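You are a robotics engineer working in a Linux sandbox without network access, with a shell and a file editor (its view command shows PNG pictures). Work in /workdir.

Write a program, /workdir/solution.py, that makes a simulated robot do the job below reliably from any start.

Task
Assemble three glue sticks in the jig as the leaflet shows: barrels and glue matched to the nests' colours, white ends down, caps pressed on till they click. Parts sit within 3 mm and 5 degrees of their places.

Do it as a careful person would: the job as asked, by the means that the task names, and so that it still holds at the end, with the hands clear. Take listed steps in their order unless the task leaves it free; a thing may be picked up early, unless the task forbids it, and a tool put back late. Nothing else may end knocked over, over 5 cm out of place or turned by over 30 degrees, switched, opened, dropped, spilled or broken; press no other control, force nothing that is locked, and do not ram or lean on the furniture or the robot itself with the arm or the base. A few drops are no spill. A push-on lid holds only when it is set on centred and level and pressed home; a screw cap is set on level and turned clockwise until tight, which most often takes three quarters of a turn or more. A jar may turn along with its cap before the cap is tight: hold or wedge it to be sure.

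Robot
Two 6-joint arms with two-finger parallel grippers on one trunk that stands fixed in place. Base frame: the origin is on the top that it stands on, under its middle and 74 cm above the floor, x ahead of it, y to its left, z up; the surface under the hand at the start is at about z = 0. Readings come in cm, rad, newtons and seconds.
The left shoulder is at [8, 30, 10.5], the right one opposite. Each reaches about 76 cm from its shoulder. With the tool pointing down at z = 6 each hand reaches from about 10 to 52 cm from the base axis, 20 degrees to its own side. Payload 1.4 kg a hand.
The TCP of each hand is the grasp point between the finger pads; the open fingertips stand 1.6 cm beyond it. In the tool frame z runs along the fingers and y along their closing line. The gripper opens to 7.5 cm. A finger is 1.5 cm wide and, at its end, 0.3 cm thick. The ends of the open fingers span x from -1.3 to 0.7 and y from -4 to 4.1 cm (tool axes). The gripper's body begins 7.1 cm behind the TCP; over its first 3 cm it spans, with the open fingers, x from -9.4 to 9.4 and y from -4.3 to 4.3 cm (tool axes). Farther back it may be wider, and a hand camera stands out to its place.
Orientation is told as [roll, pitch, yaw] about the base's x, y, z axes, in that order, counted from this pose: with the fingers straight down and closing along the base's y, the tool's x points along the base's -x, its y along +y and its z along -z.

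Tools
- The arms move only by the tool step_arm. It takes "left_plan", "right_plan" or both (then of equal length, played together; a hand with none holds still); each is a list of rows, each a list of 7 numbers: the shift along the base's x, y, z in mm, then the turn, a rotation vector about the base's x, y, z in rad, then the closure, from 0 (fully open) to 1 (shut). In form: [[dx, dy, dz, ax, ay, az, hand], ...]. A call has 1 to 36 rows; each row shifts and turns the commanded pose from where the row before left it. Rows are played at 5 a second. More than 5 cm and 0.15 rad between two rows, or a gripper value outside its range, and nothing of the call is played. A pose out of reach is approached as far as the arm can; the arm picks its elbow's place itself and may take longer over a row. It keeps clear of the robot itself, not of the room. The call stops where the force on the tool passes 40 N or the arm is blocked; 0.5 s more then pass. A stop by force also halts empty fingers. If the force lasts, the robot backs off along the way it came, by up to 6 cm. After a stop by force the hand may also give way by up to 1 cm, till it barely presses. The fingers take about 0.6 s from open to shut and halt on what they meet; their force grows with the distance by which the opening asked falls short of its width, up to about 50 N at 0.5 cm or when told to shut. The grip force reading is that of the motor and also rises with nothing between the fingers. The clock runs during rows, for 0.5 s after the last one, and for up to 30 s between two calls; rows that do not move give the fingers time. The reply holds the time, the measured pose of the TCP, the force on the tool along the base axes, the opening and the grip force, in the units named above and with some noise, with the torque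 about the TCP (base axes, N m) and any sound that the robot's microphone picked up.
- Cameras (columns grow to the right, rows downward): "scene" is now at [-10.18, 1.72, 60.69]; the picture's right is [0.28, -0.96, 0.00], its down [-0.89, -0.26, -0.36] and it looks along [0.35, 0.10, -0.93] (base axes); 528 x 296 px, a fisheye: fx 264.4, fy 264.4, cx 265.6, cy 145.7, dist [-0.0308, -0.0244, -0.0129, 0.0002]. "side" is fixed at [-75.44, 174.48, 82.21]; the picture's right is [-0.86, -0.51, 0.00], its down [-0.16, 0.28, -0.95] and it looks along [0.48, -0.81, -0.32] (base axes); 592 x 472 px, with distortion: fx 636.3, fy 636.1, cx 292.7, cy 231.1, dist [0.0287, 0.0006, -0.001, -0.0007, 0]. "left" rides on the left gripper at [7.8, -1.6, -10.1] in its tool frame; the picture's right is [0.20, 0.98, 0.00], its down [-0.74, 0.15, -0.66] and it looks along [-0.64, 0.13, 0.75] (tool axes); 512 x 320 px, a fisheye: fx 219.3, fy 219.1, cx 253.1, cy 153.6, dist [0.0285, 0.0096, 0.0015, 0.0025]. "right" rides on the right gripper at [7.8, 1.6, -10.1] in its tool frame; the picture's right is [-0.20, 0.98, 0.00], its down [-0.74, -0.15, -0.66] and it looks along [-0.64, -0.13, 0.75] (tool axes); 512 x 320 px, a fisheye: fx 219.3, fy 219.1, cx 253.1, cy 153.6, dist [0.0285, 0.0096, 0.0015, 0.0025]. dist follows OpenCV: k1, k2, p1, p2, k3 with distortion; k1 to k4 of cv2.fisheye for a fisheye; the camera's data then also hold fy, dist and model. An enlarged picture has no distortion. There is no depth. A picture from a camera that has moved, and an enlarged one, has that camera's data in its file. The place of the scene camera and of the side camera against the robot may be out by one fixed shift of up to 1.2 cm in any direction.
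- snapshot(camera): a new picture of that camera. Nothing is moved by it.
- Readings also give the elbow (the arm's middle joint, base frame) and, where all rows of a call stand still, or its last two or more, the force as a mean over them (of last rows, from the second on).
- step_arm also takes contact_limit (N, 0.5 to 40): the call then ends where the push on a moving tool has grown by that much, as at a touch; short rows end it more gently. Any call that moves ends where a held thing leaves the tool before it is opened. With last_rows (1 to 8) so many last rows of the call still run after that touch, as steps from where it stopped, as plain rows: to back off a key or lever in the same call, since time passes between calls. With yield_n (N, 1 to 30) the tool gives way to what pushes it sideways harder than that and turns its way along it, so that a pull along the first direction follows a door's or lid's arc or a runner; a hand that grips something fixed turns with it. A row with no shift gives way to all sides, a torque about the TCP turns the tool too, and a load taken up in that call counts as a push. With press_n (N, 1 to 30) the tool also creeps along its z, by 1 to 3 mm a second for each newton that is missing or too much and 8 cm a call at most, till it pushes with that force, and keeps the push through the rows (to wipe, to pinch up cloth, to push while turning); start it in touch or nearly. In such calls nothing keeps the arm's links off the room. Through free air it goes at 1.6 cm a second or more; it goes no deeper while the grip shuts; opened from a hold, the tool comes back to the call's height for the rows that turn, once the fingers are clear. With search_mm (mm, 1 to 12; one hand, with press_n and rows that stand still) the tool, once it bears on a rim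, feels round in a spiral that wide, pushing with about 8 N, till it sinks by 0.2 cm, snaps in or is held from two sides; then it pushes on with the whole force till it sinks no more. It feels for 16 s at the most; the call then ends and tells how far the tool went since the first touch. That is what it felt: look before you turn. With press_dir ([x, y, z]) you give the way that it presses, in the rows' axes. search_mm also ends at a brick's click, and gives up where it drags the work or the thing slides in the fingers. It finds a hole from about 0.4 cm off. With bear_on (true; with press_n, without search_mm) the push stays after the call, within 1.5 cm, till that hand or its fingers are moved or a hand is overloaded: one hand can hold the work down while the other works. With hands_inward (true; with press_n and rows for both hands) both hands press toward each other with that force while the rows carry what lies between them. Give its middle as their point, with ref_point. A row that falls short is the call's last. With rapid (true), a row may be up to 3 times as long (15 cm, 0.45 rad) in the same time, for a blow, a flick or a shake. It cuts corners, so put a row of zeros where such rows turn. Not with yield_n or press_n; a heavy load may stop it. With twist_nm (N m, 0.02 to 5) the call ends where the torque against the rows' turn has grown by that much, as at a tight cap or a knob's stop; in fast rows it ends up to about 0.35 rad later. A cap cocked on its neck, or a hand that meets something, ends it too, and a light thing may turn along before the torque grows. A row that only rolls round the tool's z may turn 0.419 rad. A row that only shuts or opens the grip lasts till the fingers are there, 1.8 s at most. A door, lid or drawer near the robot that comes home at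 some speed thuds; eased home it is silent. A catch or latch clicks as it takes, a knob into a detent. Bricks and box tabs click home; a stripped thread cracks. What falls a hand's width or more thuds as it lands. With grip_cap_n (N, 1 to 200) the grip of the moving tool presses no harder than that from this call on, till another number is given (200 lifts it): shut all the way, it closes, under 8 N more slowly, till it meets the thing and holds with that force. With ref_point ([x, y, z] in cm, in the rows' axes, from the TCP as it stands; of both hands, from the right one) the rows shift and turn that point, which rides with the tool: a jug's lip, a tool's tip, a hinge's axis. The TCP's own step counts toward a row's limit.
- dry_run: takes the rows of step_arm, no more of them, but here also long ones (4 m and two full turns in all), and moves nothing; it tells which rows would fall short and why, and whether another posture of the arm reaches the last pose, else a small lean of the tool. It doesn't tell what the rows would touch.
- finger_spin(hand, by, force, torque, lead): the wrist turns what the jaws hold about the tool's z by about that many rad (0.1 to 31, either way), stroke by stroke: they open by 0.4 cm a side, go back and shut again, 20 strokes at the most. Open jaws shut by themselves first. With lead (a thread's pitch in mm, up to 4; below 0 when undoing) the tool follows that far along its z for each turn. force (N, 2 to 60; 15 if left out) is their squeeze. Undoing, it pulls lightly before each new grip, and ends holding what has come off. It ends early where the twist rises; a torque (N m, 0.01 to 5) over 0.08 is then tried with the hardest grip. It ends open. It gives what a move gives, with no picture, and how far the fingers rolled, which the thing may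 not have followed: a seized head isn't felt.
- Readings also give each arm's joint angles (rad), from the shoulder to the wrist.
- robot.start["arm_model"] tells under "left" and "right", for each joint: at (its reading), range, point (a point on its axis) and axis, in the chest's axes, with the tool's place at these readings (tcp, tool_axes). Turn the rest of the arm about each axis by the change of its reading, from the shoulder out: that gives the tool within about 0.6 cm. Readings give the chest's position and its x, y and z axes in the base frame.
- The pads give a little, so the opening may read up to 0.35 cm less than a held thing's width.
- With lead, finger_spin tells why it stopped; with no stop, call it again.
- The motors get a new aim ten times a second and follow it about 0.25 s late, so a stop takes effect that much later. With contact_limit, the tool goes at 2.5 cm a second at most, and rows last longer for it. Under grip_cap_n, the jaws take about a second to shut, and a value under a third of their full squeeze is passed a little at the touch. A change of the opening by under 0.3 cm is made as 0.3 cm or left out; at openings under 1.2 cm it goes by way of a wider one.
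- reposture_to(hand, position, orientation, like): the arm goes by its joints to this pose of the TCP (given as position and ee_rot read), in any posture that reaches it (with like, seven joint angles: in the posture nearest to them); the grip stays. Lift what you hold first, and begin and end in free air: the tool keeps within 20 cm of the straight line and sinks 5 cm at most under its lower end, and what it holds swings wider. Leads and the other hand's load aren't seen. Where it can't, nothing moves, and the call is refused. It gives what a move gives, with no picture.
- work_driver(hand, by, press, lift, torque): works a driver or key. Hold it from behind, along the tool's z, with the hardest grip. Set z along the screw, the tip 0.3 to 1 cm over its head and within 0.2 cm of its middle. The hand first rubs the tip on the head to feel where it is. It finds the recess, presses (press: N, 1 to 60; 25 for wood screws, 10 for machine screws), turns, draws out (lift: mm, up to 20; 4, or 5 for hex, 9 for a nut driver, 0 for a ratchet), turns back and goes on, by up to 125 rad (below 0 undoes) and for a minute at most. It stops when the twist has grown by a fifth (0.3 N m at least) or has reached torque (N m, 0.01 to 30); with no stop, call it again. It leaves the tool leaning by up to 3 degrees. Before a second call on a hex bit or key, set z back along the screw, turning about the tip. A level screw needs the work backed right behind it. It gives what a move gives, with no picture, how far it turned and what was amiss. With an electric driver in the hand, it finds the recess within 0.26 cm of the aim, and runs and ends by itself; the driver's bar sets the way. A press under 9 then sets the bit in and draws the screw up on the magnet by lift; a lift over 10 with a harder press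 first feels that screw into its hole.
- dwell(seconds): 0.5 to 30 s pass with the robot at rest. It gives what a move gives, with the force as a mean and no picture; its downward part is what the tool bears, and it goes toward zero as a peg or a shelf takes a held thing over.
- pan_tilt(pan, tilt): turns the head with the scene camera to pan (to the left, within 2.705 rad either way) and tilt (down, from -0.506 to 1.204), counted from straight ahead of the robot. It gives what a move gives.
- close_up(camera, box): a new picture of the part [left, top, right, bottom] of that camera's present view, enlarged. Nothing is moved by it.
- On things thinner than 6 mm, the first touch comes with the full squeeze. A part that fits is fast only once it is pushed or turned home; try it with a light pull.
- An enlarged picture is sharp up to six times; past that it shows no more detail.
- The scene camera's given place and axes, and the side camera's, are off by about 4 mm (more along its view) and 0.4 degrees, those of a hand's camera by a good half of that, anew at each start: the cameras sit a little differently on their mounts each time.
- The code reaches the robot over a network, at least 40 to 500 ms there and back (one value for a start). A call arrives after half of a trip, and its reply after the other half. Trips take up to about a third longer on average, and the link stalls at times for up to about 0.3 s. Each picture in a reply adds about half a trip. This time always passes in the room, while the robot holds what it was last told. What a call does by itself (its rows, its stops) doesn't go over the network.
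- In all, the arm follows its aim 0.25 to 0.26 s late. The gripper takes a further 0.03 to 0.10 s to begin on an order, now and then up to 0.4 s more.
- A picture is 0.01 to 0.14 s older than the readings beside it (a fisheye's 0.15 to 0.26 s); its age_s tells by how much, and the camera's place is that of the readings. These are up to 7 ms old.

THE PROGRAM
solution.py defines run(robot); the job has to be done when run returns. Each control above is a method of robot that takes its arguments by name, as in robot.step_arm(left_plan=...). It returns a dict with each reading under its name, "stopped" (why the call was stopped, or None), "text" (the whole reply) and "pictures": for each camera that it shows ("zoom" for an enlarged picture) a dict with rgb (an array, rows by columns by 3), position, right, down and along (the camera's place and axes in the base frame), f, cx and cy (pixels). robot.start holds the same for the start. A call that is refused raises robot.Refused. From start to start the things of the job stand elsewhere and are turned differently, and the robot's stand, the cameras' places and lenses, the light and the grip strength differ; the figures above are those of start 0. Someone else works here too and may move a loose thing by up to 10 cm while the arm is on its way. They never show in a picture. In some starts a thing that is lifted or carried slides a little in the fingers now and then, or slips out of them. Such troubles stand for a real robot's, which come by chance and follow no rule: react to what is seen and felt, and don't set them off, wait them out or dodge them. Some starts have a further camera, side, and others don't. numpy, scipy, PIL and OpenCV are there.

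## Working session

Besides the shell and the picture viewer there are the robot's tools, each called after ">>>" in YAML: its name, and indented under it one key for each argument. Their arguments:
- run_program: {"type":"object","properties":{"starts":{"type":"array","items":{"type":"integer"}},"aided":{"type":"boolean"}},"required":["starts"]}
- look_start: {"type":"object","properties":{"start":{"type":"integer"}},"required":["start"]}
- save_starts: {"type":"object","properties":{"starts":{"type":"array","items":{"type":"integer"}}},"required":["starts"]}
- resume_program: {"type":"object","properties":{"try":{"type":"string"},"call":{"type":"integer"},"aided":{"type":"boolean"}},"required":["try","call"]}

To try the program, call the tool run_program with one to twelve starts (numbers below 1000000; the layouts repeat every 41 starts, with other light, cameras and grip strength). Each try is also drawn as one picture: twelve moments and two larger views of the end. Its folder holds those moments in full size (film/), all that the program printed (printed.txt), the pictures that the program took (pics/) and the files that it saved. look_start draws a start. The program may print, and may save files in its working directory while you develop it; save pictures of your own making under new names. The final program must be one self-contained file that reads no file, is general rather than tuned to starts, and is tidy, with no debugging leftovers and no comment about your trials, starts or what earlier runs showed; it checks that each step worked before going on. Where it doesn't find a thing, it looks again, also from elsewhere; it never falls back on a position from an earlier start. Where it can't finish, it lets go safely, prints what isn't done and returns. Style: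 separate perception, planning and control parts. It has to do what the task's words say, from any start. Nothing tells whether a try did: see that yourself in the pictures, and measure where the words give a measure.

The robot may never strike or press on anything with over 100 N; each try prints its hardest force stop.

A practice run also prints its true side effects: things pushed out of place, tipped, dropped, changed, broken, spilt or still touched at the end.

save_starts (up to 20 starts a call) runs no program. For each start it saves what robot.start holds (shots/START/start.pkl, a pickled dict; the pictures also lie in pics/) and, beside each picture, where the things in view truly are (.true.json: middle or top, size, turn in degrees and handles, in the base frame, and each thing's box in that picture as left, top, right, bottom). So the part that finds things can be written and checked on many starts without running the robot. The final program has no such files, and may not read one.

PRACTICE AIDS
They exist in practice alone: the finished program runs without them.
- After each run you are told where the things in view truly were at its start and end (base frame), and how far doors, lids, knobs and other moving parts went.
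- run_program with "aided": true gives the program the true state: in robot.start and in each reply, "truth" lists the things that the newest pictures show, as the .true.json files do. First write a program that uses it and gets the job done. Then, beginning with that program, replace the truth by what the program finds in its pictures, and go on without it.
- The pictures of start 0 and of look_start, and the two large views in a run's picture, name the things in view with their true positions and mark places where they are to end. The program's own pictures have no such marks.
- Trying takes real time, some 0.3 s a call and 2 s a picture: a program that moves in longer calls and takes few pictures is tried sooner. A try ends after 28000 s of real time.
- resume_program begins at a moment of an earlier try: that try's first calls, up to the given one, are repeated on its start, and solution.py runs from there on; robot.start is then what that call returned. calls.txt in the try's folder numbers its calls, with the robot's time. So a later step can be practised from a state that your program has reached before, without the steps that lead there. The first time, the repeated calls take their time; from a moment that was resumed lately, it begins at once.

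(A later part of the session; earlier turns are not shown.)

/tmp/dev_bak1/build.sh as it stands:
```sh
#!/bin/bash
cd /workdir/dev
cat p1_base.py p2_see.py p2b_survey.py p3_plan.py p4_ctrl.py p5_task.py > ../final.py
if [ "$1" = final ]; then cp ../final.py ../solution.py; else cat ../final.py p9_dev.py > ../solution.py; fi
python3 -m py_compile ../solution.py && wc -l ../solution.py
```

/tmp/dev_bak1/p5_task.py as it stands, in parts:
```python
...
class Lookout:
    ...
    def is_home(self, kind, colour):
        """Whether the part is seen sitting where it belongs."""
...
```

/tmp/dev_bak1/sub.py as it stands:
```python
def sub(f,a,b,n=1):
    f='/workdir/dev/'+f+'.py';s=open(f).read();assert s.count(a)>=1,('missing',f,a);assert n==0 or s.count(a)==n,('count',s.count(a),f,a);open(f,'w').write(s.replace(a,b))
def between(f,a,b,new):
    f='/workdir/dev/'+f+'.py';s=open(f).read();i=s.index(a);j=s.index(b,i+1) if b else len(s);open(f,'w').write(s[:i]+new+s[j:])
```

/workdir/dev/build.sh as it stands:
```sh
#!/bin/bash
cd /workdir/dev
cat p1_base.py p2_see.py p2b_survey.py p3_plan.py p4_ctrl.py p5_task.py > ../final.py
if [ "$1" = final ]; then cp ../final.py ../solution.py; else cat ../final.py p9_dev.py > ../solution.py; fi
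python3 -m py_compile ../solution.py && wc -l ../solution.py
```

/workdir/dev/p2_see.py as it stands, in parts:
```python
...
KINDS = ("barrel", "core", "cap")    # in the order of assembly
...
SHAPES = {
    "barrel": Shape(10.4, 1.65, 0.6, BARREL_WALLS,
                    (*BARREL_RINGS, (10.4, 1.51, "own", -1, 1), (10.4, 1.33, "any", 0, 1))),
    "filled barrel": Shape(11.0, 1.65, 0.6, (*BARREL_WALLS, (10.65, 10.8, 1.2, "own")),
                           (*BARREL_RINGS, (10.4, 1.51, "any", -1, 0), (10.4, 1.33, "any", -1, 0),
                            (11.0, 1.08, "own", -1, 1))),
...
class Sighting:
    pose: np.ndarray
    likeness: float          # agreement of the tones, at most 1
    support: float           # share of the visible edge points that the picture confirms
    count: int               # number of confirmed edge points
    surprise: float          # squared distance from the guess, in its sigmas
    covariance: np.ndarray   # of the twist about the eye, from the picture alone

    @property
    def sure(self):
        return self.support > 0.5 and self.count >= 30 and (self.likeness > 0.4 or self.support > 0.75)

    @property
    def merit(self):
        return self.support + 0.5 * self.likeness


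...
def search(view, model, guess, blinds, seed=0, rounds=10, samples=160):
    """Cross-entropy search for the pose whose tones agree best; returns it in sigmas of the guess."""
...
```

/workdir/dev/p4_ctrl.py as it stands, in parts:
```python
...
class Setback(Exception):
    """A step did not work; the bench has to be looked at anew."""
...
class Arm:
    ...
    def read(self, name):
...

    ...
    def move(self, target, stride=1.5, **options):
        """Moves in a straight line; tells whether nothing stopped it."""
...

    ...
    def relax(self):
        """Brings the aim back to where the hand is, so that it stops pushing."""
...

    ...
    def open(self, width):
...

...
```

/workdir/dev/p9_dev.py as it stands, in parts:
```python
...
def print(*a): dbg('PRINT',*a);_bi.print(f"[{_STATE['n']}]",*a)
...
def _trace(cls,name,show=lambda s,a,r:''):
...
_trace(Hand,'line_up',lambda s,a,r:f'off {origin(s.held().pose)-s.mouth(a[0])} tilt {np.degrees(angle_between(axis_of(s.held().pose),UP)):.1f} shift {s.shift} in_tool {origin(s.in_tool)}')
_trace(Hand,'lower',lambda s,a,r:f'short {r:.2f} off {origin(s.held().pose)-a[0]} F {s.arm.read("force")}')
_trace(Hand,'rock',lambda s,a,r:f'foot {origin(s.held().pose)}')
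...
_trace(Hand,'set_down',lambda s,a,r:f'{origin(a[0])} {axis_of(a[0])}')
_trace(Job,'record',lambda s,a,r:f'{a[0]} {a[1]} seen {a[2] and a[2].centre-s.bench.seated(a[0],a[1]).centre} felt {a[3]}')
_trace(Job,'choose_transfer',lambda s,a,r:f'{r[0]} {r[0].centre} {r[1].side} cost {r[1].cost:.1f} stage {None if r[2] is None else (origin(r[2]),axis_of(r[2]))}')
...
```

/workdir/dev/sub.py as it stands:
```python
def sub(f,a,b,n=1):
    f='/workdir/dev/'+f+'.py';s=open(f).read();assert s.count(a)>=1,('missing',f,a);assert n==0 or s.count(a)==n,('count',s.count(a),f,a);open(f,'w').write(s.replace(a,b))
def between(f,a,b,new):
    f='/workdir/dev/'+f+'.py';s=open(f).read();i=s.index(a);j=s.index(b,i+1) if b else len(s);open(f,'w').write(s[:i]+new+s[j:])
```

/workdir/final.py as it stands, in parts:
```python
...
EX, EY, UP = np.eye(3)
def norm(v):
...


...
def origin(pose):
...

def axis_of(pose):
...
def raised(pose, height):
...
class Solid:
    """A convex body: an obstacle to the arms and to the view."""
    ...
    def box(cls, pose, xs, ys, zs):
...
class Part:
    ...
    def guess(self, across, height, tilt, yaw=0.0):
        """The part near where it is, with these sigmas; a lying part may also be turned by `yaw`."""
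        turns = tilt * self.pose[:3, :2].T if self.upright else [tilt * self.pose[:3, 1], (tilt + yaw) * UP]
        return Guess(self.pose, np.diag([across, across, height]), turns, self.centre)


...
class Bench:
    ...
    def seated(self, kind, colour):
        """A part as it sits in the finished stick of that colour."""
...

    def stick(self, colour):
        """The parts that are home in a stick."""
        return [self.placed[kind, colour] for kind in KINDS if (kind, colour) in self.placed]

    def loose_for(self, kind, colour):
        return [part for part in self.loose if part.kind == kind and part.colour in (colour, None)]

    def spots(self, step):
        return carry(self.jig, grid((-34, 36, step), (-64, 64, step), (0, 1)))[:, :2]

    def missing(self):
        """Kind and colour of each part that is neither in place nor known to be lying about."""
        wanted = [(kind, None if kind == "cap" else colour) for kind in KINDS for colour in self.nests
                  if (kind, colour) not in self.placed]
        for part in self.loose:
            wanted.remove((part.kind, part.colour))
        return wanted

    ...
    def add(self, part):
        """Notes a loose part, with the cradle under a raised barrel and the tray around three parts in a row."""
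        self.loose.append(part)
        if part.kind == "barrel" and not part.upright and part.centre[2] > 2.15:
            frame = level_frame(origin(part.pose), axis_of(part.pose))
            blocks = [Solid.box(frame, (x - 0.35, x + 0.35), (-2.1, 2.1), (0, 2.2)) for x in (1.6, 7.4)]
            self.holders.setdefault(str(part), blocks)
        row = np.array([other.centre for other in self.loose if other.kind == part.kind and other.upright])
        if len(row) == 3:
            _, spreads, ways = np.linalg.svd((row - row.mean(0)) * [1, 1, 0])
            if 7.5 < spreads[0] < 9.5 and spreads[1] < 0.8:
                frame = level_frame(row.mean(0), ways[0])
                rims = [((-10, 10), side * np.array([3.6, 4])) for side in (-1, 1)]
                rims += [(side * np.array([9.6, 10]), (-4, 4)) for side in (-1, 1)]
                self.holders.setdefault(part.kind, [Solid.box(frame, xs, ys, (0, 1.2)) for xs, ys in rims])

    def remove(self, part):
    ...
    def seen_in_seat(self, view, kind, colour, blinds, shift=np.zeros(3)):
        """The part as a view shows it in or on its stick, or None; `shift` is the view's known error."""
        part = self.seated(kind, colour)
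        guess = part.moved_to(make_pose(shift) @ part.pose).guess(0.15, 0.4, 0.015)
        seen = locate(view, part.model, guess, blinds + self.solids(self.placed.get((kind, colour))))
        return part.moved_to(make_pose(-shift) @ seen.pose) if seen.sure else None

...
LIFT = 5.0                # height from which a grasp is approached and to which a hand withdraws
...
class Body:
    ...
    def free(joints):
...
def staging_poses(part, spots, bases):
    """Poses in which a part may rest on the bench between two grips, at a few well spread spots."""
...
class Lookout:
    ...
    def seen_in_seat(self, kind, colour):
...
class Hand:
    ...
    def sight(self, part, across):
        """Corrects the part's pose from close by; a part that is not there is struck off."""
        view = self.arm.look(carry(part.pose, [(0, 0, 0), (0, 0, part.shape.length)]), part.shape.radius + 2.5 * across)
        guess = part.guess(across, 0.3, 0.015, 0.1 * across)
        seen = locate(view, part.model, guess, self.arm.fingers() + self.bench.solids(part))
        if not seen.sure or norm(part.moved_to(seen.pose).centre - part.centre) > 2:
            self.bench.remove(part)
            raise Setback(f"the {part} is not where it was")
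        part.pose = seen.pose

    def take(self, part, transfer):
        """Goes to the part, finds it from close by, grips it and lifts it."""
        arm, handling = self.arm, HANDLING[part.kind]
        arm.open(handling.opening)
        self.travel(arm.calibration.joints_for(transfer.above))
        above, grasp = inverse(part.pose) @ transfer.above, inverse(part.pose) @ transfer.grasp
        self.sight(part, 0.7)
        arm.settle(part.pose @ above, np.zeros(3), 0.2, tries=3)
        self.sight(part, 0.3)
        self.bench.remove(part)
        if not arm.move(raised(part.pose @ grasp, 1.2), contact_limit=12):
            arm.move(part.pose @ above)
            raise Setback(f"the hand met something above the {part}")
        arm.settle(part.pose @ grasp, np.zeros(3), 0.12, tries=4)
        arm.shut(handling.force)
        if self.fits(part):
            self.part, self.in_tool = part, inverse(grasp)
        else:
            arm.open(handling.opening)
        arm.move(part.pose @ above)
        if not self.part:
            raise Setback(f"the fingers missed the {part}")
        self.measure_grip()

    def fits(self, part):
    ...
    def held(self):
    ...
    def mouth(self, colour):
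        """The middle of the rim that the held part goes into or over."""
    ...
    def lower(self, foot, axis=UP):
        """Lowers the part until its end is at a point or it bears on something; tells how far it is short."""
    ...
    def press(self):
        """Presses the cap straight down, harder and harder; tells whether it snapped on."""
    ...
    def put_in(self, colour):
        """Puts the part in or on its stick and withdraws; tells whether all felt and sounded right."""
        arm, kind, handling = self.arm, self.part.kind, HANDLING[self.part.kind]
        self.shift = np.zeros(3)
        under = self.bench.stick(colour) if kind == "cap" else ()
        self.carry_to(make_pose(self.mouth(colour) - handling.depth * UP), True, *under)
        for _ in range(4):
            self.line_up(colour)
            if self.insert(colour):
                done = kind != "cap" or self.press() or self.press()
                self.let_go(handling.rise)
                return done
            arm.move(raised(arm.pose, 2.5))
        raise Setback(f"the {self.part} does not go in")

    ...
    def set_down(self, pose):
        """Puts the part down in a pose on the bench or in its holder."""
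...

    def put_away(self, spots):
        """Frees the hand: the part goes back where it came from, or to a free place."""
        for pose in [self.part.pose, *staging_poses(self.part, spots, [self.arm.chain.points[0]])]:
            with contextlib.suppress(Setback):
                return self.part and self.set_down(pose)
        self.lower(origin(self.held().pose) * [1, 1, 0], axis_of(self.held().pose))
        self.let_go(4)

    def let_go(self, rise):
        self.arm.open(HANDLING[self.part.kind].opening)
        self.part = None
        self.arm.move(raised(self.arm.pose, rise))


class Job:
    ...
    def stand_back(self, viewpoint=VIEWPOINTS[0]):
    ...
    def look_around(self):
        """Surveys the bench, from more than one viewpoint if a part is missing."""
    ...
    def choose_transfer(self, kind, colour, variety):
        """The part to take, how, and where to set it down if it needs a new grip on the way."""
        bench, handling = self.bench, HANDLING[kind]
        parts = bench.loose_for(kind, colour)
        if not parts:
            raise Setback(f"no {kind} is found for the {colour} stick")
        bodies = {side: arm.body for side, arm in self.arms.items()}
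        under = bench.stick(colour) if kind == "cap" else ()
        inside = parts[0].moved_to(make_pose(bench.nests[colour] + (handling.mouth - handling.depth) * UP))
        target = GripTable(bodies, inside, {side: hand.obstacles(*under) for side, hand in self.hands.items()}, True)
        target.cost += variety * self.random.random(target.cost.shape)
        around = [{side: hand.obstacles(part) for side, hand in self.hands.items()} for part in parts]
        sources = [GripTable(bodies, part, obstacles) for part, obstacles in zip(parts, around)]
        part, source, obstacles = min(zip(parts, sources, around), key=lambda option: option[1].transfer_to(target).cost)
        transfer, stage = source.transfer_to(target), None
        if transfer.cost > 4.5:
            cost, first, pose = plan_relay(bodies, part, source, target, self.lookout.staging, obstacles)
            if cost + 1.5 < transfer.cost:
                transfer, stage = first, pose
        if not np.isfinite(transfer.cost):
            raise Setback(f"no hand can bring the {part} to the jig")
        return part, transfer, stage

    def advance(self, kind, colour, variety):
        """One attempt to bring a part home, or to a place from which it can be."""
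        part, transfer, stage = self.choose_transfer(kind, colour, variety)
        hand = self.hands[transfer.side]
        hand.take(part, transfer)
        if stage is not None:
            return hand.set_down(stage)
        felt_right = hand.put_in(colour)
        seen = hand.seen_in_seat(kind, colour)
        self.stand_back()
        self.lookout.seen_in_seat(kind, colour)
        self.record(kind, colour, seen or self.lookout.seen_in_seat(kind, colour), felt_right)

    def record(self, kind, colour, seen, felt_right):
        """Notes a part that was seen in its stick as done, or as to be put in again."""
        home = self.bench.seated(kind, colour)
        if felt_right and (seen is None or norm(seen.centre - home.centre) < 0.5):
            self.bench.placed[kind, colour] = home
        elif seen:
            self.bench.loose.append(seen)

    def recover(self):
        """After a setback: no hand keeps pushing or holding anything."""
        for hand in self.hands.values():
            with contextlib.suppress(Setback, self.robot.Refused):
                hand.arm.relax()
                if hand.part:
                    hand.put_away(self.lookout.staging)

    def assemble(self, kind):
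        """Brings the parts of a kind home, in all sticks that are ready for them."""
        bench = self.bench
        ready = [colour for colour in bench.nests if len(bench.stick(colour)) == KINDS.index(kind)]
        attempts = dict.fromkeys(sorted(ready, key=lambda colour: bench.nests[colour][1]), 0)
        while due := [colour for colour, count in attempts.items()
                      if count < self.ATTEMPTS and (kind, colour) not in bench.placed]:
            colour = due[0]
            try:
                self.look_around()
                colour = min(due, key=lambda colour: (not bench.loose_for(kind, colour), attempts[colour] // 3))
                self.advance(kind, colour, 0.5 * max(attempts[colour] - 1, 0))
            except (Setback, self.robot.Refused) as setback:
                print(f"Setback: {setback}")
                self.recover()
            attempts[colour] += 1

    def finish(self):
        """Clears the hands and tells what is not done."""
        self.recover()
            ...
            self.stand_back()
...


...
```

```bash
cd /workdir; cp -r dev /tmp/dev_bak2; cat > /tmp/e.py <<'EOF'
exec(open('/workdir/dev/sub.py').read())
sub('p2b_survey','''    def loose_for(self, kind, colour):
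        return [part for part in self.loose if part.kind == kind and part.colour in (colour, None)]
''','''    def loose_for(self, kind, colour):
        """The parts that may go into a stick; one that already sits on it comes before all others."""
        parts = [part for part in self.loose if part.kind == kind and part.colour in (colour, None)]
        return [part for part in parts if norm((part.centre - self.nests[colour])[:2]) < 1.5] or parts
''')
sub('p2b_survey','''@ seen.pose) if seen.sure else None''','''@ seen.pose) if seen.sure and seen.support > 0.65 else None''')
sub('p2b_survey','''                self.holders.setdefault(part.kind, [Solid.box(frame, xs, ys, (0, 1.2)) for xs, ys in rims])''','''                self.holders[part.kind] = [Solid.box(frame, xs, ys, (0, 1.2)) for xs, ys in rims]''')
sub('p5_task','''part.centre) > 2:''','''part.centre) > 2.6:''')
sub('p5_task','''self.sight(part, 0.7)''','''self.sight(part, 0.9)''')
sub('p5_task','''            arm.move(raised(arm.pose, 2.5))
''','''            arm.move(raised(arm.pose, (self.mouth(colour) - origin(self.held().pose))[2] + handling.gaps[0]))
''')
between('p5_task','    def put_away(self, spots):','    def let_go(','''    def free(self, spots):
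        """Stops pushing and rises clear; a held part goes back where it came from, or to a free place."""
        self.arm.relax()
        self.part = self.part if self.part and self.fits(self.part) else None
        if origin(self.arm.pose)[2] < 22:
            self.arm.move(raised(self.arm.pose, LIFT))
        if self.part:
            for pose in [self.part.pose, *staging_poses(self.part, spots, [self.arm.chain.points[0]])]:
                with contextlib.suppress(Setback):
                    return self.part and self.set_down(pose)
            self.lower(origin(self.held().pose) * [1, 1, 0], axis_of(self.held().pose))
            self.let_go(4)

''')
sub('p5_task','''        target.cost += variety * self.random.random(target.cost.shape)
''','')
sub('p5_task','''        part, source, obstacles = min(zip(parts''','''        for source in sources:
            source.cost += variety * (self.random.random(source.cost.shape) + self.random.random())
        part, source, obstacles = min(zip(parts''')
between('p5_task','        felt_right = hand.put_in(colour)','    def assemble(','''        hand.put_in(colour)
        seen = hand.seen_in_seat(kind, colour)
        self.stand_back()
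        seen = seen or self.lookout.seen_in_seat(kind, colour)
        if seen and not self.bench.is_home(seen, colour):
            raise Setback(f"the {part} has not gone home")
        self.bench.place(kind, colour)

    def recover(self):
        """After a setback: no hand keeps pushing or holding anything."""
        for hand in self.hands.values():
            with contextlib.suppress(Setback, self.robot.Refused):
                hand.free(self.lookout.staging)

    def check_seat(self, kind, colour):
        """A part that went missing may be in its stick; a cap there still has to be pressed."""
        bench = self.bench
        if bench.seated(kind, colour).key in bench.missing():
            self.stand_back()
            seen = self.lookout.seen_in_seat(kind, colour)
            if seen and kind != "cap" and bench.is_home(seen, colour):
                bench.place(kind, colour)
            elif seen:
                bench.loose.append(seen)

''')
between('p5_task','            colour = due[0]','    def finish(','''            colour = min(due, key=lambda colour: (attempts[colour] // 3, not bench.loose_for(kind, colour)))
            try:
                self.look_around()
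                self.advance(kind, colour, 0.7 * max(attempts[colour] - 1, 0))
            except (Setback, self.robot.Refused) as setback:
                print(f"Setback: {setback}")
                self.recover()
                with contextlib.suppress(Setback, self.robot.Refused):
                    self.check_seat(kind, colour)
            attempts[colour] += 1

''')
sub('p5_task','''        """Puts the part in or on its stick and withdraws; tells whether all felt and sounded right."""''','''        """Puts the part in or on its stick, a cap until it snaps, and withdraws."""''')
sub('p5_task','''                done = kind != "cap" or self.press() or self.press()
                self.let_go(handling.rise)
                return done
''','''                fast = kind != "cap" or self.press() or self.press()
                self.let_go(handling.rise)
                if not fast:
                    raise Setback("the cap has not snapped on")
                return
''')
sub('p2b_survey','''    @property
    def shape(self):
        return SHAPES[self.kind]
''','''    @property
    def key(self):
        return self.kind, self.colour

    @property
    def shape(self):
        return SHAPES[self.kind]
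''')
sub('p2b_survey','''        wanted = [(kind, None if kind == "cap" else colour) for kind in KINDS for colour in self.nests
                  if (kind, colour) not in self.placed]
        for part in self.loose:
            wanted.remove((part.kind, part.colour))
''','''        wanted = [self.seated(*step).key for step in itertools.product(KINDS, self.nests) if step not in self.placed]
        for part in self.loose:
            wanted.remove(part.key)
''')
sub('p2b_survey','''    def stick(self, colour):''','''    def is_home(self, part, colour):
        return norm(part.centre - self.seated(part.kind, colour).centre) < 0.6

    def place(self, kind, colour):
        self.placed[kind, colour] = self.seated(kind, colour)

    def stick(self, colour):''')
sub('p2b_survey','''        turns = tilt * self.pose[:3, :2].T if self.upright else [tilt * self.pose[:3, 1], (tilt + yaw) * UP]''','''        turns = tilt * self.pose[:3, :2].T if self.upright else [2 * tilt * self.pose[:3, 1], (tilt + yaw) * UP]''')
sub('p9_dev','''_trace(Job,'record',lambda s,a,r:f'{a[0]} {a[1]} seen {a[2] and a[2].centre-s.bench.seated(a[0],a[1]).centre} felt {a[3]}')''','''_trace(Bench,'place',lambda s,a,r:f'{a[0]} {a[1]}')
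_trace(Job,'check_seat',lambda s,a,r:f'{a[0]} {a[1]}')''')
sub('p9_dev','''_trace(Hand,'lower',lambda s,a,r:f'short''','''_trace(Hand,'lower',lambda s,a,r:f'{s.part.kind} {"set down" if a[0][2]<1.5 else "insert"} short''')
EOF
python3 /tmp/e.py; dev/build.sh; cat > dev/sum.py <<'EOF'
import sys,glob,re
for g in sys.argv[1:]:
  for run in sorted(glob.glob('/workdir/runs/'+g+'*')):
    L=open(run+'/out.txt').read().split('\n');L=[l for l in L if l.strip()]
    cnt=lambda p:sum(bool(re.search(p,l)) for l in L)
    print('==',run.split('/')[-1],L[-1][:13],'relay',cnt(r'\] set_down \['),'rock',cnt(r'\] rock'),'lineups',cnt(r'\] line_up off'),'NO',cnt(r'  NO (?!find )'),
      'snapF',[re.search(r'Fmax ([\d.-]+)',l).group(1) for l in L if '] press' in l],'costs',[re.search(r'cost ([\d.]+)',l).group(1) for l in L if 'choose_transfer' in l and 'cost' in l])
    for l in L:
        if 'PRINT' in l or ('>>' in l and 'snap' not in l) or 'Traceback' in l or 'Error' in l or re.search(r'  NO (?!find )',l): print('   ',l[:170])
EOF
python3 dev/sum.py 014_start2
```

```text
1849 ../solution.py
== 014_start2 [ 462   643]  relay 2 rock 1 lineups 9 NO 0 snapF ['25.9', '13.9', '18.6'] costs ['1.3', '1.2', '2.6', '1.3', '1.6', '0.1', '0.2', '0.2', '0.1', '0.7', '0.7', '1.1']
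    [ 243   380]    >> step_arm stopped in row 4 (right hand): the held thing left the tool; the commanded pose is now the measured one
    [ 243   380] PRINT Setback: the purple core has slipped out of the fingers
    [ 462   643] PRINT All three glue sticks are assembled.
```

>>> run_program:
  starts: [5,9,24,34]
  aided: true

```text
start 5: the program ran to its end; ended at 859 s after 525 calls; force stops 0; side effects: none; picture: runs/015_start5/film.png
truly, at the start (base frame, cm): yellow stick barrel middle [28.9, 22.5, 2.6], turned -90.0 degrees; yellow glue core middle [25.9, -28.7, 4.8], turned -92.0 degrees; purple stick barrel middle [28.9, 35.5, 2.6], turned -90.0 degrees; purple glue core middle [25.7, -34.7, 4.8], turned -92.0 degrees; blue stick barrel middle [28.9, 29.0, 2.6], turned -90.0 degrees; blue glue core middle [26.1, -22.7, 4.8], turned -92.0 degrees; jumbo stick cap middle [45.0, -17.5, 1.9], turned -91.0 degrees; jumbo stick cap middle [44.9, -23.5, 1.9], turned -91.0 degrees; jumbo stick cap middle [44.8, -29.5, 1.9], turned -91.0 degrees; stick cap tray middle [44.9, -23.5, 0.6], turned -91.0 degrees; leaflet middle [49.2, 11.7, 13.3], turned -87.0 degrees; glue core tray middle [25.9, -28.7, 0.6], turned -92.0 degrees
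truly, at the end (base frame, cm): yellow stick barrel middle [28.0, 7.5, 6.4], turned 144.0 degrees; yellow glue core middle [28.0, 7.5, 7.8], turned 9.0 degrees; purple stick barrel middle [28.0, 0.0, 6.4], turned -136.0 degrees; purple glue core middle [28.0, -0.1, 7.8], turned -74.0 degrees; blue stick barrel middle [28.0, -7.5, 6.4], turned -151.0 degrees; blue glue core middle [28.0, -7.5, 7.8], turned -100.0 degrees; jumbo stick cap middle [28.0, 7.5, 11.5], turned -81.0 degrees; jumbo stick cap middle [28.0, 0.0, 11.5], turned 9.0 degrees; jumbo stick cap middle [28.0, -7.5, 11.5], turned -80.0 degrees
[151] Setback: the yellow barrel is not where it was
[298] Setback: the purple core has slipped out of the fingers
[525] All three glue sticks are assembled.

start 9: the program ran to its end; ended at 989 s after 585 calls; force stops 0; side effects: none; picture: runs/015_start9/film.png
truly, at the start (base frame, cm): yellow stick barrel middle [28.9, 17.5, 2.6], turned -90.0 degrees; yellow glue core middle [18.2, -31.5, 4.8], turned -79.0 degrees; purple stick barrel middle [28.9, 30.5, 2.6], turned -90.0 degrees; purple glue core middle [19.3, -37.4, 4.8], turned -79.0 degrees; blue stick barrel middle [28.9, 24.0, 2.6], turned -90.0 degrees; blue glue core middle [17.0, -25.6, 4.8], turned -79.0 degrees; jumbo stick cap middle [46.8, -25.8, 1.9], turned -91.0 degrees; jumbo stick cap middle [46.7, -31.8, 1.9], turned -91.0 degrees; jumbo stick cap middle [46.6, -37.8, 1.9], turned -91.0 degrees; stick cap tray middle [46.7, -31.8, 0.6], turned -91.0 degrees; glue core tray middle [18.2, -31.5, 0.6], turned -79.0 degrees; leaflet middle [50.8, 2.7, 13.3], turned -76.0 degrees
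truly, at the end (base frame, cm): yellow stick barrel middle [28.0, 2.5, 6.4], turned -149.0 degrees; yellow glue core middle [28.0, 2.4, 7.8], turned -18.0 degrees; purple stick barrel middle [28.0, -5.1, 6.4], turned -89.0 degrees; purple glue core middle [28.0, -5.0, 7.8], turned 56.0 degrees; blue stick barrel middle [28.0, -12.5, 6.4], turned -151.0 degrees; blue glue core middle [28.0, -12.5, 7.8], turned -25.0 degrees; jumbo stick cap middle [28.0, 2.5, 11.5], turned -81.0 degrees; jumbo stick cap middle [28.0, -12.5, 11.5], turned -90.0 degrees; jumbo stick cap middle [28.0, -5.1, 11.5], turned -1.0 degrees
[99] Setback: the fingers missed the purple barrel
[147] Setback: the fingers missed the purple barrel
[207] Setback: the fingers missed the purple barrel
[224] Setback: the fingers missed the purple barrel
[333] Setback: the purple core has slipped out of the fingers
[585] All three glue sticks are assembled.

start 24: the program ran to its end; ended at 734 s after 492 calls; force stops 0; side effects: none; picture: runs/015_start24/film.png
truly, at the start (base frame, cm): yellow stick barrel middle [28.9, 32.5, 2.6], turned -90.0 degrees; yellow glue core middle [17.5, -8.5, 4.8], turned -70.0 degrees; purple stick barrel middle [28.9, 45.5, 2.6], turned -90.0 degrees; purple glue core middle [19.5, -14.2, 4.8], turned -70.0 degrees; blue stick barrel middle [28.9, 39.0, 2.6], turned -90.0 degrees; blue glue core middle [15.5, -2.9, 4.8], turned -70.0 degrees; jumbo stick cap middle [46.8, -10.5, 1.9], turned -84.0 degrees; jumbo stick cap middle [47.5, -16.5, 1.9], turned -84.0 degrees; jumbo stick cap middle [48.2, -22.5, 1.9], turned -84.0 degrees; leaflet middle [49.6, 18.7, 13.3], turned -81.0 degrees; stick cap tray middle [47.5, -16.5, 0.6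], turned -84.0 degrees; glue core tray middle [17.5, -8.5, 0.6], turned -70.0 degrees
truly, at the end (base frame, cm): yellow stick barrel middle [28.0, 17.4, 6.4], turned -153.0 degrees; yellow glue core middle [28.0, 17.4, 7.8], turned -18.0 degrees; purple stick barrel middle [28.0, 9.9, 6.4], turned -150.0 degrees; blue stick barrel middle [28.0, 2.5, 6.4], turned -146.0 degrees; blue glue core middle [28.0, 2.5, 7.8], turned -41.0 degrees; jumbo stick cap middle [28.0, 17.4, 11.5], turned -63.0 degrees; jumbo stick cap middle [28.0, 2.5, 11.5], turned -74.0 degrees; jumbo stick cap middle [28.0, 9.9, 11.5], turned -45.0 degrees
[113] Setback: the purple barrel is not seen in the fingers
[492] All three glue sticks are assembled.

start 34: the program ran to its end; ended at 680 s after 524 calls; force stops 0; side effects: none; picture: runs/015_start34/film.png
truly, at the start (base frame, cm): yellow stick barrel middle [28.9, 2.5, 2.6], turned -90.0 degrees; yellow glue core middle [19.4, -45.9, 4.8], turned -55.0 degrees; purple stick barrel middle [28.9, 15.5, 2.6], turned -90.0 degrees; purple glue core middle [22.8, -50.8, 4.8], turned -55.0 degrees; blue stick barrel middle [28.9, 9.0, 2.6], turned -90.0 degrees; blue glue core middle [16.0, -40.9, 4.8], turned -55.0 degrees; jumbo stick cap middle [40.7, -43.7, 1.9], turned -102.0 degrees; jumbo stick cap middle [39.4, -49.6, 1.9], turned -102.0 degrees; jumbo stick cap middle [38.2, -55.4, 1.9], turned -102.0 degrees; glue core tray middle [19.4, -45.9, 0.6], turned -55.0 degrees; stick cap tray middle [39.4, -49.6, 0.6], turned -102.0 degrees
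truly, at the end (base frame, cm): yellow stick barrel middle [28.0, -12.5, 6.4], turned -149.0 degrees; yellow glue core middle [28.0, -12.5, 7.8], turned -1.0 degrees; purple stick barrel middle [28.0, -20.0, 6.4], turned -150.0 degrees; purple glue core middle [27.9, -20.0, 7.8], turned 29.0 degrees; blue stick barrel middle [28.0, -27.4, 6.4], turned -147.0 degrees; blue glue core middle [28.0, -27.5, 7.8], turned 23.0 degrees; jumbo stick cap middle [28.0, -12.5, 11.5], turned -12.0 degrees; jumbo stick cap middle [28.0, -20.0, 11.5], turned -13.0 degrees; jumbo stick cap middle [28.0, -27.4, 11.5], turned -29.0 degrees
[119] Setback: the fingers missed the yellow barrel
[135] Setback: the fingers missed the yellow barrel
[152] Setback: the fingers missed the yellow barrel
[168] Setback: the fingers missed the yellow barrel
[334] Setback: the yellow core has slipped out of the fingers
[524] All three glue sticks are assembled.
```

```bash
cd /workdir; python3 dev/sum.py 015; cat > dev/seg.sh <<'EOF'
#!/bin/bash
# seg.sh RUN a b [exclude-regex]
awk -v a=$2 -v b=$3 '{n=substr($0,2,4)+0; if (n>=a&&n<=b) print}' /workdir/runs/$1/out.txt | grep -v "ok find \|NO find \|${4:-zzzz}" | cut -c1-${W:-165}
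EOF
chmod +x dev/seg.sh; dev/seg.sh 015_start34 108 185 "survey\|measure_grip"
```

```text
== 015_start24 [ 492   734]  relay 4 rock 2 lineups 9 NO 3 snapF ['14.1', '22.6', '23.1'] costs ['1.4', '1.7', '3.8', '1.1', '2.2', '1.4', '1.8', '0.0', '0.1', '0.1', '0.7', '1.0', '1.3']
    [ 109   189]   NO measure_grip barrel purple like 0.37 sup 0.56 n 84 d [ 0.03  0.05 -0.02] 0.0deg centre [27.12 10.57  9.58] tilt 0.3 true [28.0, 9.9, 9.8] 1
    [ 112   192]   NO measure_grip barrel purple like 0.38 sup 0.57 n 86 d [-0.05 -0.   -0.16] 0.9deg centre [27.01 10.59  9.37] tilt 0.1 true [27.9, 10.0, 9.6] 1
    [ 113   192]   NO measure_grip barrel purple like 0.38 sup 0.60 n 90 d [-0.04 -0.   -0.16] 1.0deg centre [27.01 10.6   9.37] tilt 0.2 true [27.9, 10.0, 9.6] 1
    [ 113   192] PRINT Setback: the purple barrel is not seen in the fingers
    [ 492   734] PRINT All three glue sticks are assembled.
== 015_start34 [ 524   680]  relay 1 rock 0 lineups 9 NO 5 snapF ['13.7', '27.9', '24.5'] costs ['3.2', '2.9', '3.8', '3.8', '4.2', '4.6', '2.7', '4.0', '0.2', '0.1', '0.1', '13.6', '0.7', '0.8', '0.7']
    [ 119   167] PRINT Setback: the fingers missed the yellow barrel
    [ 123   172]   NO seen_in_seat barrel yellow like 0.00 sup 0.07 n 15 d [-0.02  0.07 -0.29] 0.2deg centre [ 28.23 -11.28   6.11] tilt 0.2 true [28.9, 2.5, 2.6] 91
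    [ 135   190] PRINT Setback: the fingers missed the yellow barrel
    [ 139   196]   NO seen_in_seat barrel yellow like 0.00 sup 0.09 n 18 d [-0.    0.07 -0.21] 0.3deg centre [ 28.25 -11.27   6.19] tilt 0.3 true [28.9, 2.5, 2.6] 91
    [ 152   214] PRINT Setback: the fingers missed the yellow barrel
    [ 156   220]   NO seen_in_seat barrel yellow like 0.00 sup 0.07 n 15 d [0.03 0.03 0.05] 0.1deg centre [ 28.29 -11.33   6.45] tilt 0.1 true [28.9, 2.5, 2.6] 91
    [ 168   248] PRINT Setback: the fingers missed the yellow barrel
    [ 172   254]   NO seen_in_seat barrel yellow like 0.00 sup 0.08 n 16 d [-0.01  0.   -0.12] 0.2deg centre [ 28.24 -11.37   6.28] tilt 0.2 true [28.9, 2.5, 2.6] 91
    [ 334   460]    >> step_arm stopped in row 4 (right hand): the held thing left the tool; the commanded pose is now the measured one
    [ 334   460] PRINT Setback: the yellow core has slipped out of the fingers
    [ 379   519]   NO seen_in_seat core yellow like 0.44 sup 0.43 n 22 d [ 0.02  0.01 -0.07] 0.0deg centre [ 28.51 -11.27   7.83] tilt 0.0 true [28.0, -12.5, 7.8] 0
    [ 524   680] PRINT All three glue sticks are assembled.
== 015_start5 [ 525   859]  relay 3 rock 3 lineups 10 NO 3 snapF ['14.8', '20.7', '20.0'] costs ['1.7', '1.2', '3.0', '1.6', '1.4', '2.0', '2.6', '0.2', '0.2', '0.3', '0.1', '0.7', '0.7', '1.1']
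    [ 151   297]   NO sight barrel yellow like 0.22 sup 0.05 n 10 d [0.31 1.76 0.12] 0.6deg centre [20.13 17.46  1.77] tilt 90.1 true [9.4, 10.3, 1.7] 90
    [ 151   297] PRINT Setback: the yellow barrel is not where it was
    [ 156   307]   NO seen_in_seat barrel yellow like 0.00 sup 0.06 n 13 d [-0.02 -0.06 -0.15] 0.2deg centre [27.81  7.05  6.25] tilt 0.2 true [9.4, 10.3, 1.7] 90
    [ 298   532]    >> step_arm stopped in row 4 (right hand): the held thing left the tool; the commanded pose is now the measured one
    [ 298   532] PRINT Setback: the purple core has slipped out of the fingers
    [ 302   538]   NO seen_in_seat core purple like 0.54 sup 0.42 n 22 d [0.   0.06 0.06] 0.2deg centre [27.81 -0.29  7.86] tilt 0.2 true [25.5, -34.7, 4.8] 0
    [ 525   859] PRINT All three glue sticks are assembled.
== 015_start9 [ 585   989]  relay 2 rock 1 lineups 9 NO 7 snapF ['22.3', '18.0', '25.6'] costs ['1.5', '1.2', '2.6', '1.5', '2.7', '1.6', '4.4', '5.0', '6.0', '0.3', '0.2', '0.8', '0.1', '0.7', '0.7', '0.8']
    [  99   200] PRINT Setback: the fingers missed the purple barrel
    [ 104   207]   NO seen_in_seat barrel purple like 0.00 sup 0.07 n 15 d [-0.07 -0.01 -0.49] 0.3deg centre [27.86 -4.43  5.91] tilt 0.3 true [28.9, 30.5, 2.6] 91
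    [ 122   251]   NO measure_grip barrel yellow like 0.60 sup 0.36 n 74 d [ 0.16  0.19 -0.01] 0.4deg centre [16.95 15.47  7.26] tilt 91.3 true [17.6, 14.6, 5.1] 34
    [ 147   296] PRINT Setback: the fingers missed the purple barrel
    [ 151   302]   NO seen_in_seat barrel purple like 0.00 sup 0.07 n 15 d [-0.08 -0.03 -0.5 ] 0.3deg centre [27.85 -4.45  5.9 ] tilt 0.3 true [28.9, 30.5, 2.6] 91
    [ 207   396] PRINT Setback: the fingers missed the purple barrel
    [ 211   402]   NO seen_in_seat barrel purple like 0.00 sup 0.08 n 16 d [-0.08 -0.02 -0.49] 0.3deg centre [27.86 -4.44  5.91] tilt 0.3 true [28.9, 30.5, 2.6] 91
    [ 224   438] PRINT Setback: the fingers missed the purple barrel
    [ 228   444]   NO seen_in_seat barrel purple like 0.00 sup 0.05 n 11 d [-0.01 -0.04 -0.02] 0.1deg centre [27.95 -4.47  6.38] tilt 0.1 true [28.9, 30.5, 2.6] 91
    [ 243   484]   NO find_mouth jig  like 0.16 sup 0.36 n 70 d [ 0.36 -0.02  0.25] 0.2deg
    [ 333   619]    >> step_arm stopped in row 4 (right hand): the held thing left the tool; the commanded pose is now the measured one
    [ 333   619] PRINT Setback: the purple core has slipped out of the fingers
    [ 338   626]   NO seen_in_seat core purple like 0.52 sup 0.40 n 21 d [-0.01  0.01  0.  ] 0.0deg centre [27.95 -4.41  7.8 ] tilt 0.0 true [19.3, -37.4, 4.8] 0
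    [ 585   989] PRINT All three glue sticks are assembled.
[ 108   152] place barrel purple
[ 109   152] choose_transfer yellow barrel [29.06  3.66  2.81] left cost 3.8 stage None
[ 112   158]   ok sight barrel yellow like 1.00 sup 0.87 n 199 d [-0.17  0.05 -0.41] 0.8deg centre [28.88  3.66  2.35] tilt 90.8 true [28.9, 2.5, 2.6] 91
[ 113   159]     settle 1 calls, off mm [0.39 0.04 1.71] 0.9deg
[ 114   159]   ok sight barrel yellow like 1.00 sup 0.86 n 196 d [ 0.09  0.01 -0.01] 0.1deg centre [28.97  3.68  2.35] tilt 90.7 true [28.9, 2.5, 2.6] 91
[ 116   162]     settle 1 calls, off mm [ 0.82 -0.28  1.77] 0.5deg
[ 119   167] take raised the fingers missed the yellow barrel
[ 119   167] PRINT Setback: the fingers missed the yellow barrel
[ 123   172]   NO seen_in_seat barrel yellow like 0.00 sup 0.07 n 15 d [-0.02  0.07 -0.29] 0.2deg centre [ 28.23 -11.28   6.11] tilt 0.2 true [28.9, 2.5, 2.6] 91
[ 123   172] check_seat barrel yellow
[ 125   172] choose_transfer yellow barrel [29.07  3.66  2.8 ] left cost 3.8 stage None
[ 128   181]   ok sight barrel yellow like 1.00 sup 0.88 n 201 d [-0.34  0.03 -0.4 ] 1.0deg centre [28.73  3.64  2.33] tilt 91.0 true [28.9, 2.5, 2.6] 91
[ 129   182]     settle 1 calls, off mm [-0.2  -0.41 -0.39] 0.4deg
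[ 130   182]   ok sight barrel yellow like 0.99 sup 0.88 n 201 d [0.28 0.07 0.04] 0.4deg centre [29.01  3.74  2.4 ] tilt 90.8 true [28.9, 2.5, 2.6] 91
[ 132   185]     settle 1 calls, off mm [0.82 0.14 2.05] 0.5deg
[ 135   190] take raised the fingers missed the yellow barrel
[ 135   190] PRINT Setback: the fingers missed the yellow barrel
[ 139   196]   NO seen_in_seat barrel yellow like 0.00 sup 0.09 n 18 d [-0.    0.07 -0.21] 0.3deg centre [ 28.25 -11.27   6.19] tilt 0.3 true [28.9, 2.5, 2.6] 91
[ 139   196] check_seat barrel yellow
[ 141   196] choose_transfer yellow barrel [29.07  3.66  2.79] left cost 4.2 stage None
[ 144   204]   ok sight barrel yellow like 0.96 sup 0.89 n 202 d [-0.19  0.01 -0.37] 0.7deg centre [28.88  3.63  2.38] tilt 90.7 true [28.9, 2.5, 2.6] 91
[ 145   205]     settle 1 calls, off mm [-1.42  0.14 -1.79] 0.5deg
[ 146   205]   ok sight barrel yellow like 1.00 sup 0.89 n 203 d [ 0.02 -0.01 -0.01] 0.0deg centre [28.9   3.62  2.37] tilt 90.7 true [28.9, 2.5, 2.6] 91
[ 149   209]     settle 2 calls, off mm [-0.84  0.66 -1.18] 0.3deg
[ 152   214] take raised the fingers missed the yellow barrel
[ 152   214] PRINT Setback: the fingers missed the yellow barrel
[ 156   220]   NO seen_in_seat barrel yellow like 0.00 sup 0.07 n 15 d [0.03 0.03 0.05] 0.1deg centre [ 28.29 -11.33   6.45] tilt 0.1 true [28.9, 2.5, 2.6] 91
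[ 156   220] check_seat barrel yellow
[ 158   220] choose_transfer yellow barrel [29.07  3.66  2.78] left cost 4.6 stage None
[ 161   239]   ok sight barrel yellow like 1.00 sup 0.87 n 198 d [-0.17  0.02 -0.33] 0.7deg centre [28.91  3.63  2.41] tilt 90.7 true [28.9, 2.5, 2.6] 91
[ 162   240]     settle 1 calls, off mm [-0.67  0.71 -1.95] 0.7deg
[ 163   240]   ok sight barrel yellow like 1.00 sup 0.87 n 199 d [-0.07 -0.02 -0.03] 0.1deg centre [28.84  3.61  2.38] tilt 90.8 true [28.9, 2.5, 2.6] 91
[ 165   243]     settle 1 calls, off mm [ 0.27 -0.04  1.91] 0.4deg
[ 168   248] take raised the fingers missed the yellow barrel
[ 168   248] PRINT Setback: the fingers missed the yellow barrel
[ 172   254]   NO seen_in_seat barrel yellow like 0.00 sup 0.08 n 16 d [-0.01  0.   -0.12] 0.2deg centre [ 28.24 -11.37   6.28] tilt 0.2 true [28.9, 2.5, 2.6] 91
[ 172   254] check_seat barrel yellow
[ 174   254] choose_transfer yellow barrel [29.07  3.66  2.8 ] left cost 2.7 stage (array([28.11, 19.93,  1.65]), array([0., 1., 0.]))
[ 177   273]   ok sight barrel yellow like 1.00 sup 0.88 n 200 d [-0.22 -0.02 -0.36] 0.8deg centre [28.84  3.59  2.4 ] tilt 90.7 true [28.9, 2.5, 2.6] 91
[ 178   274]     settle 1 calls, off mm [-0.95  0.46 -0.22] 0.7deg
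[ 179   274]   ok sight barrel yellow like 1.00 sup 0.88 n 201 d [0.03 0.03 0.03] 0.4deg centre [28.87  3.65  2.39] tilt 91.1 true [28.9, 2.5, 2.6] 91
[ 181   278]     settle 1 calls, off mm [-0.28 -0.3  -0.63] 0.3deg
[ 184   282] take left yellow barrel cost 2.7 w 3.16 gamma 89 in_tool [ 5.09 -0.1   0.49]
```

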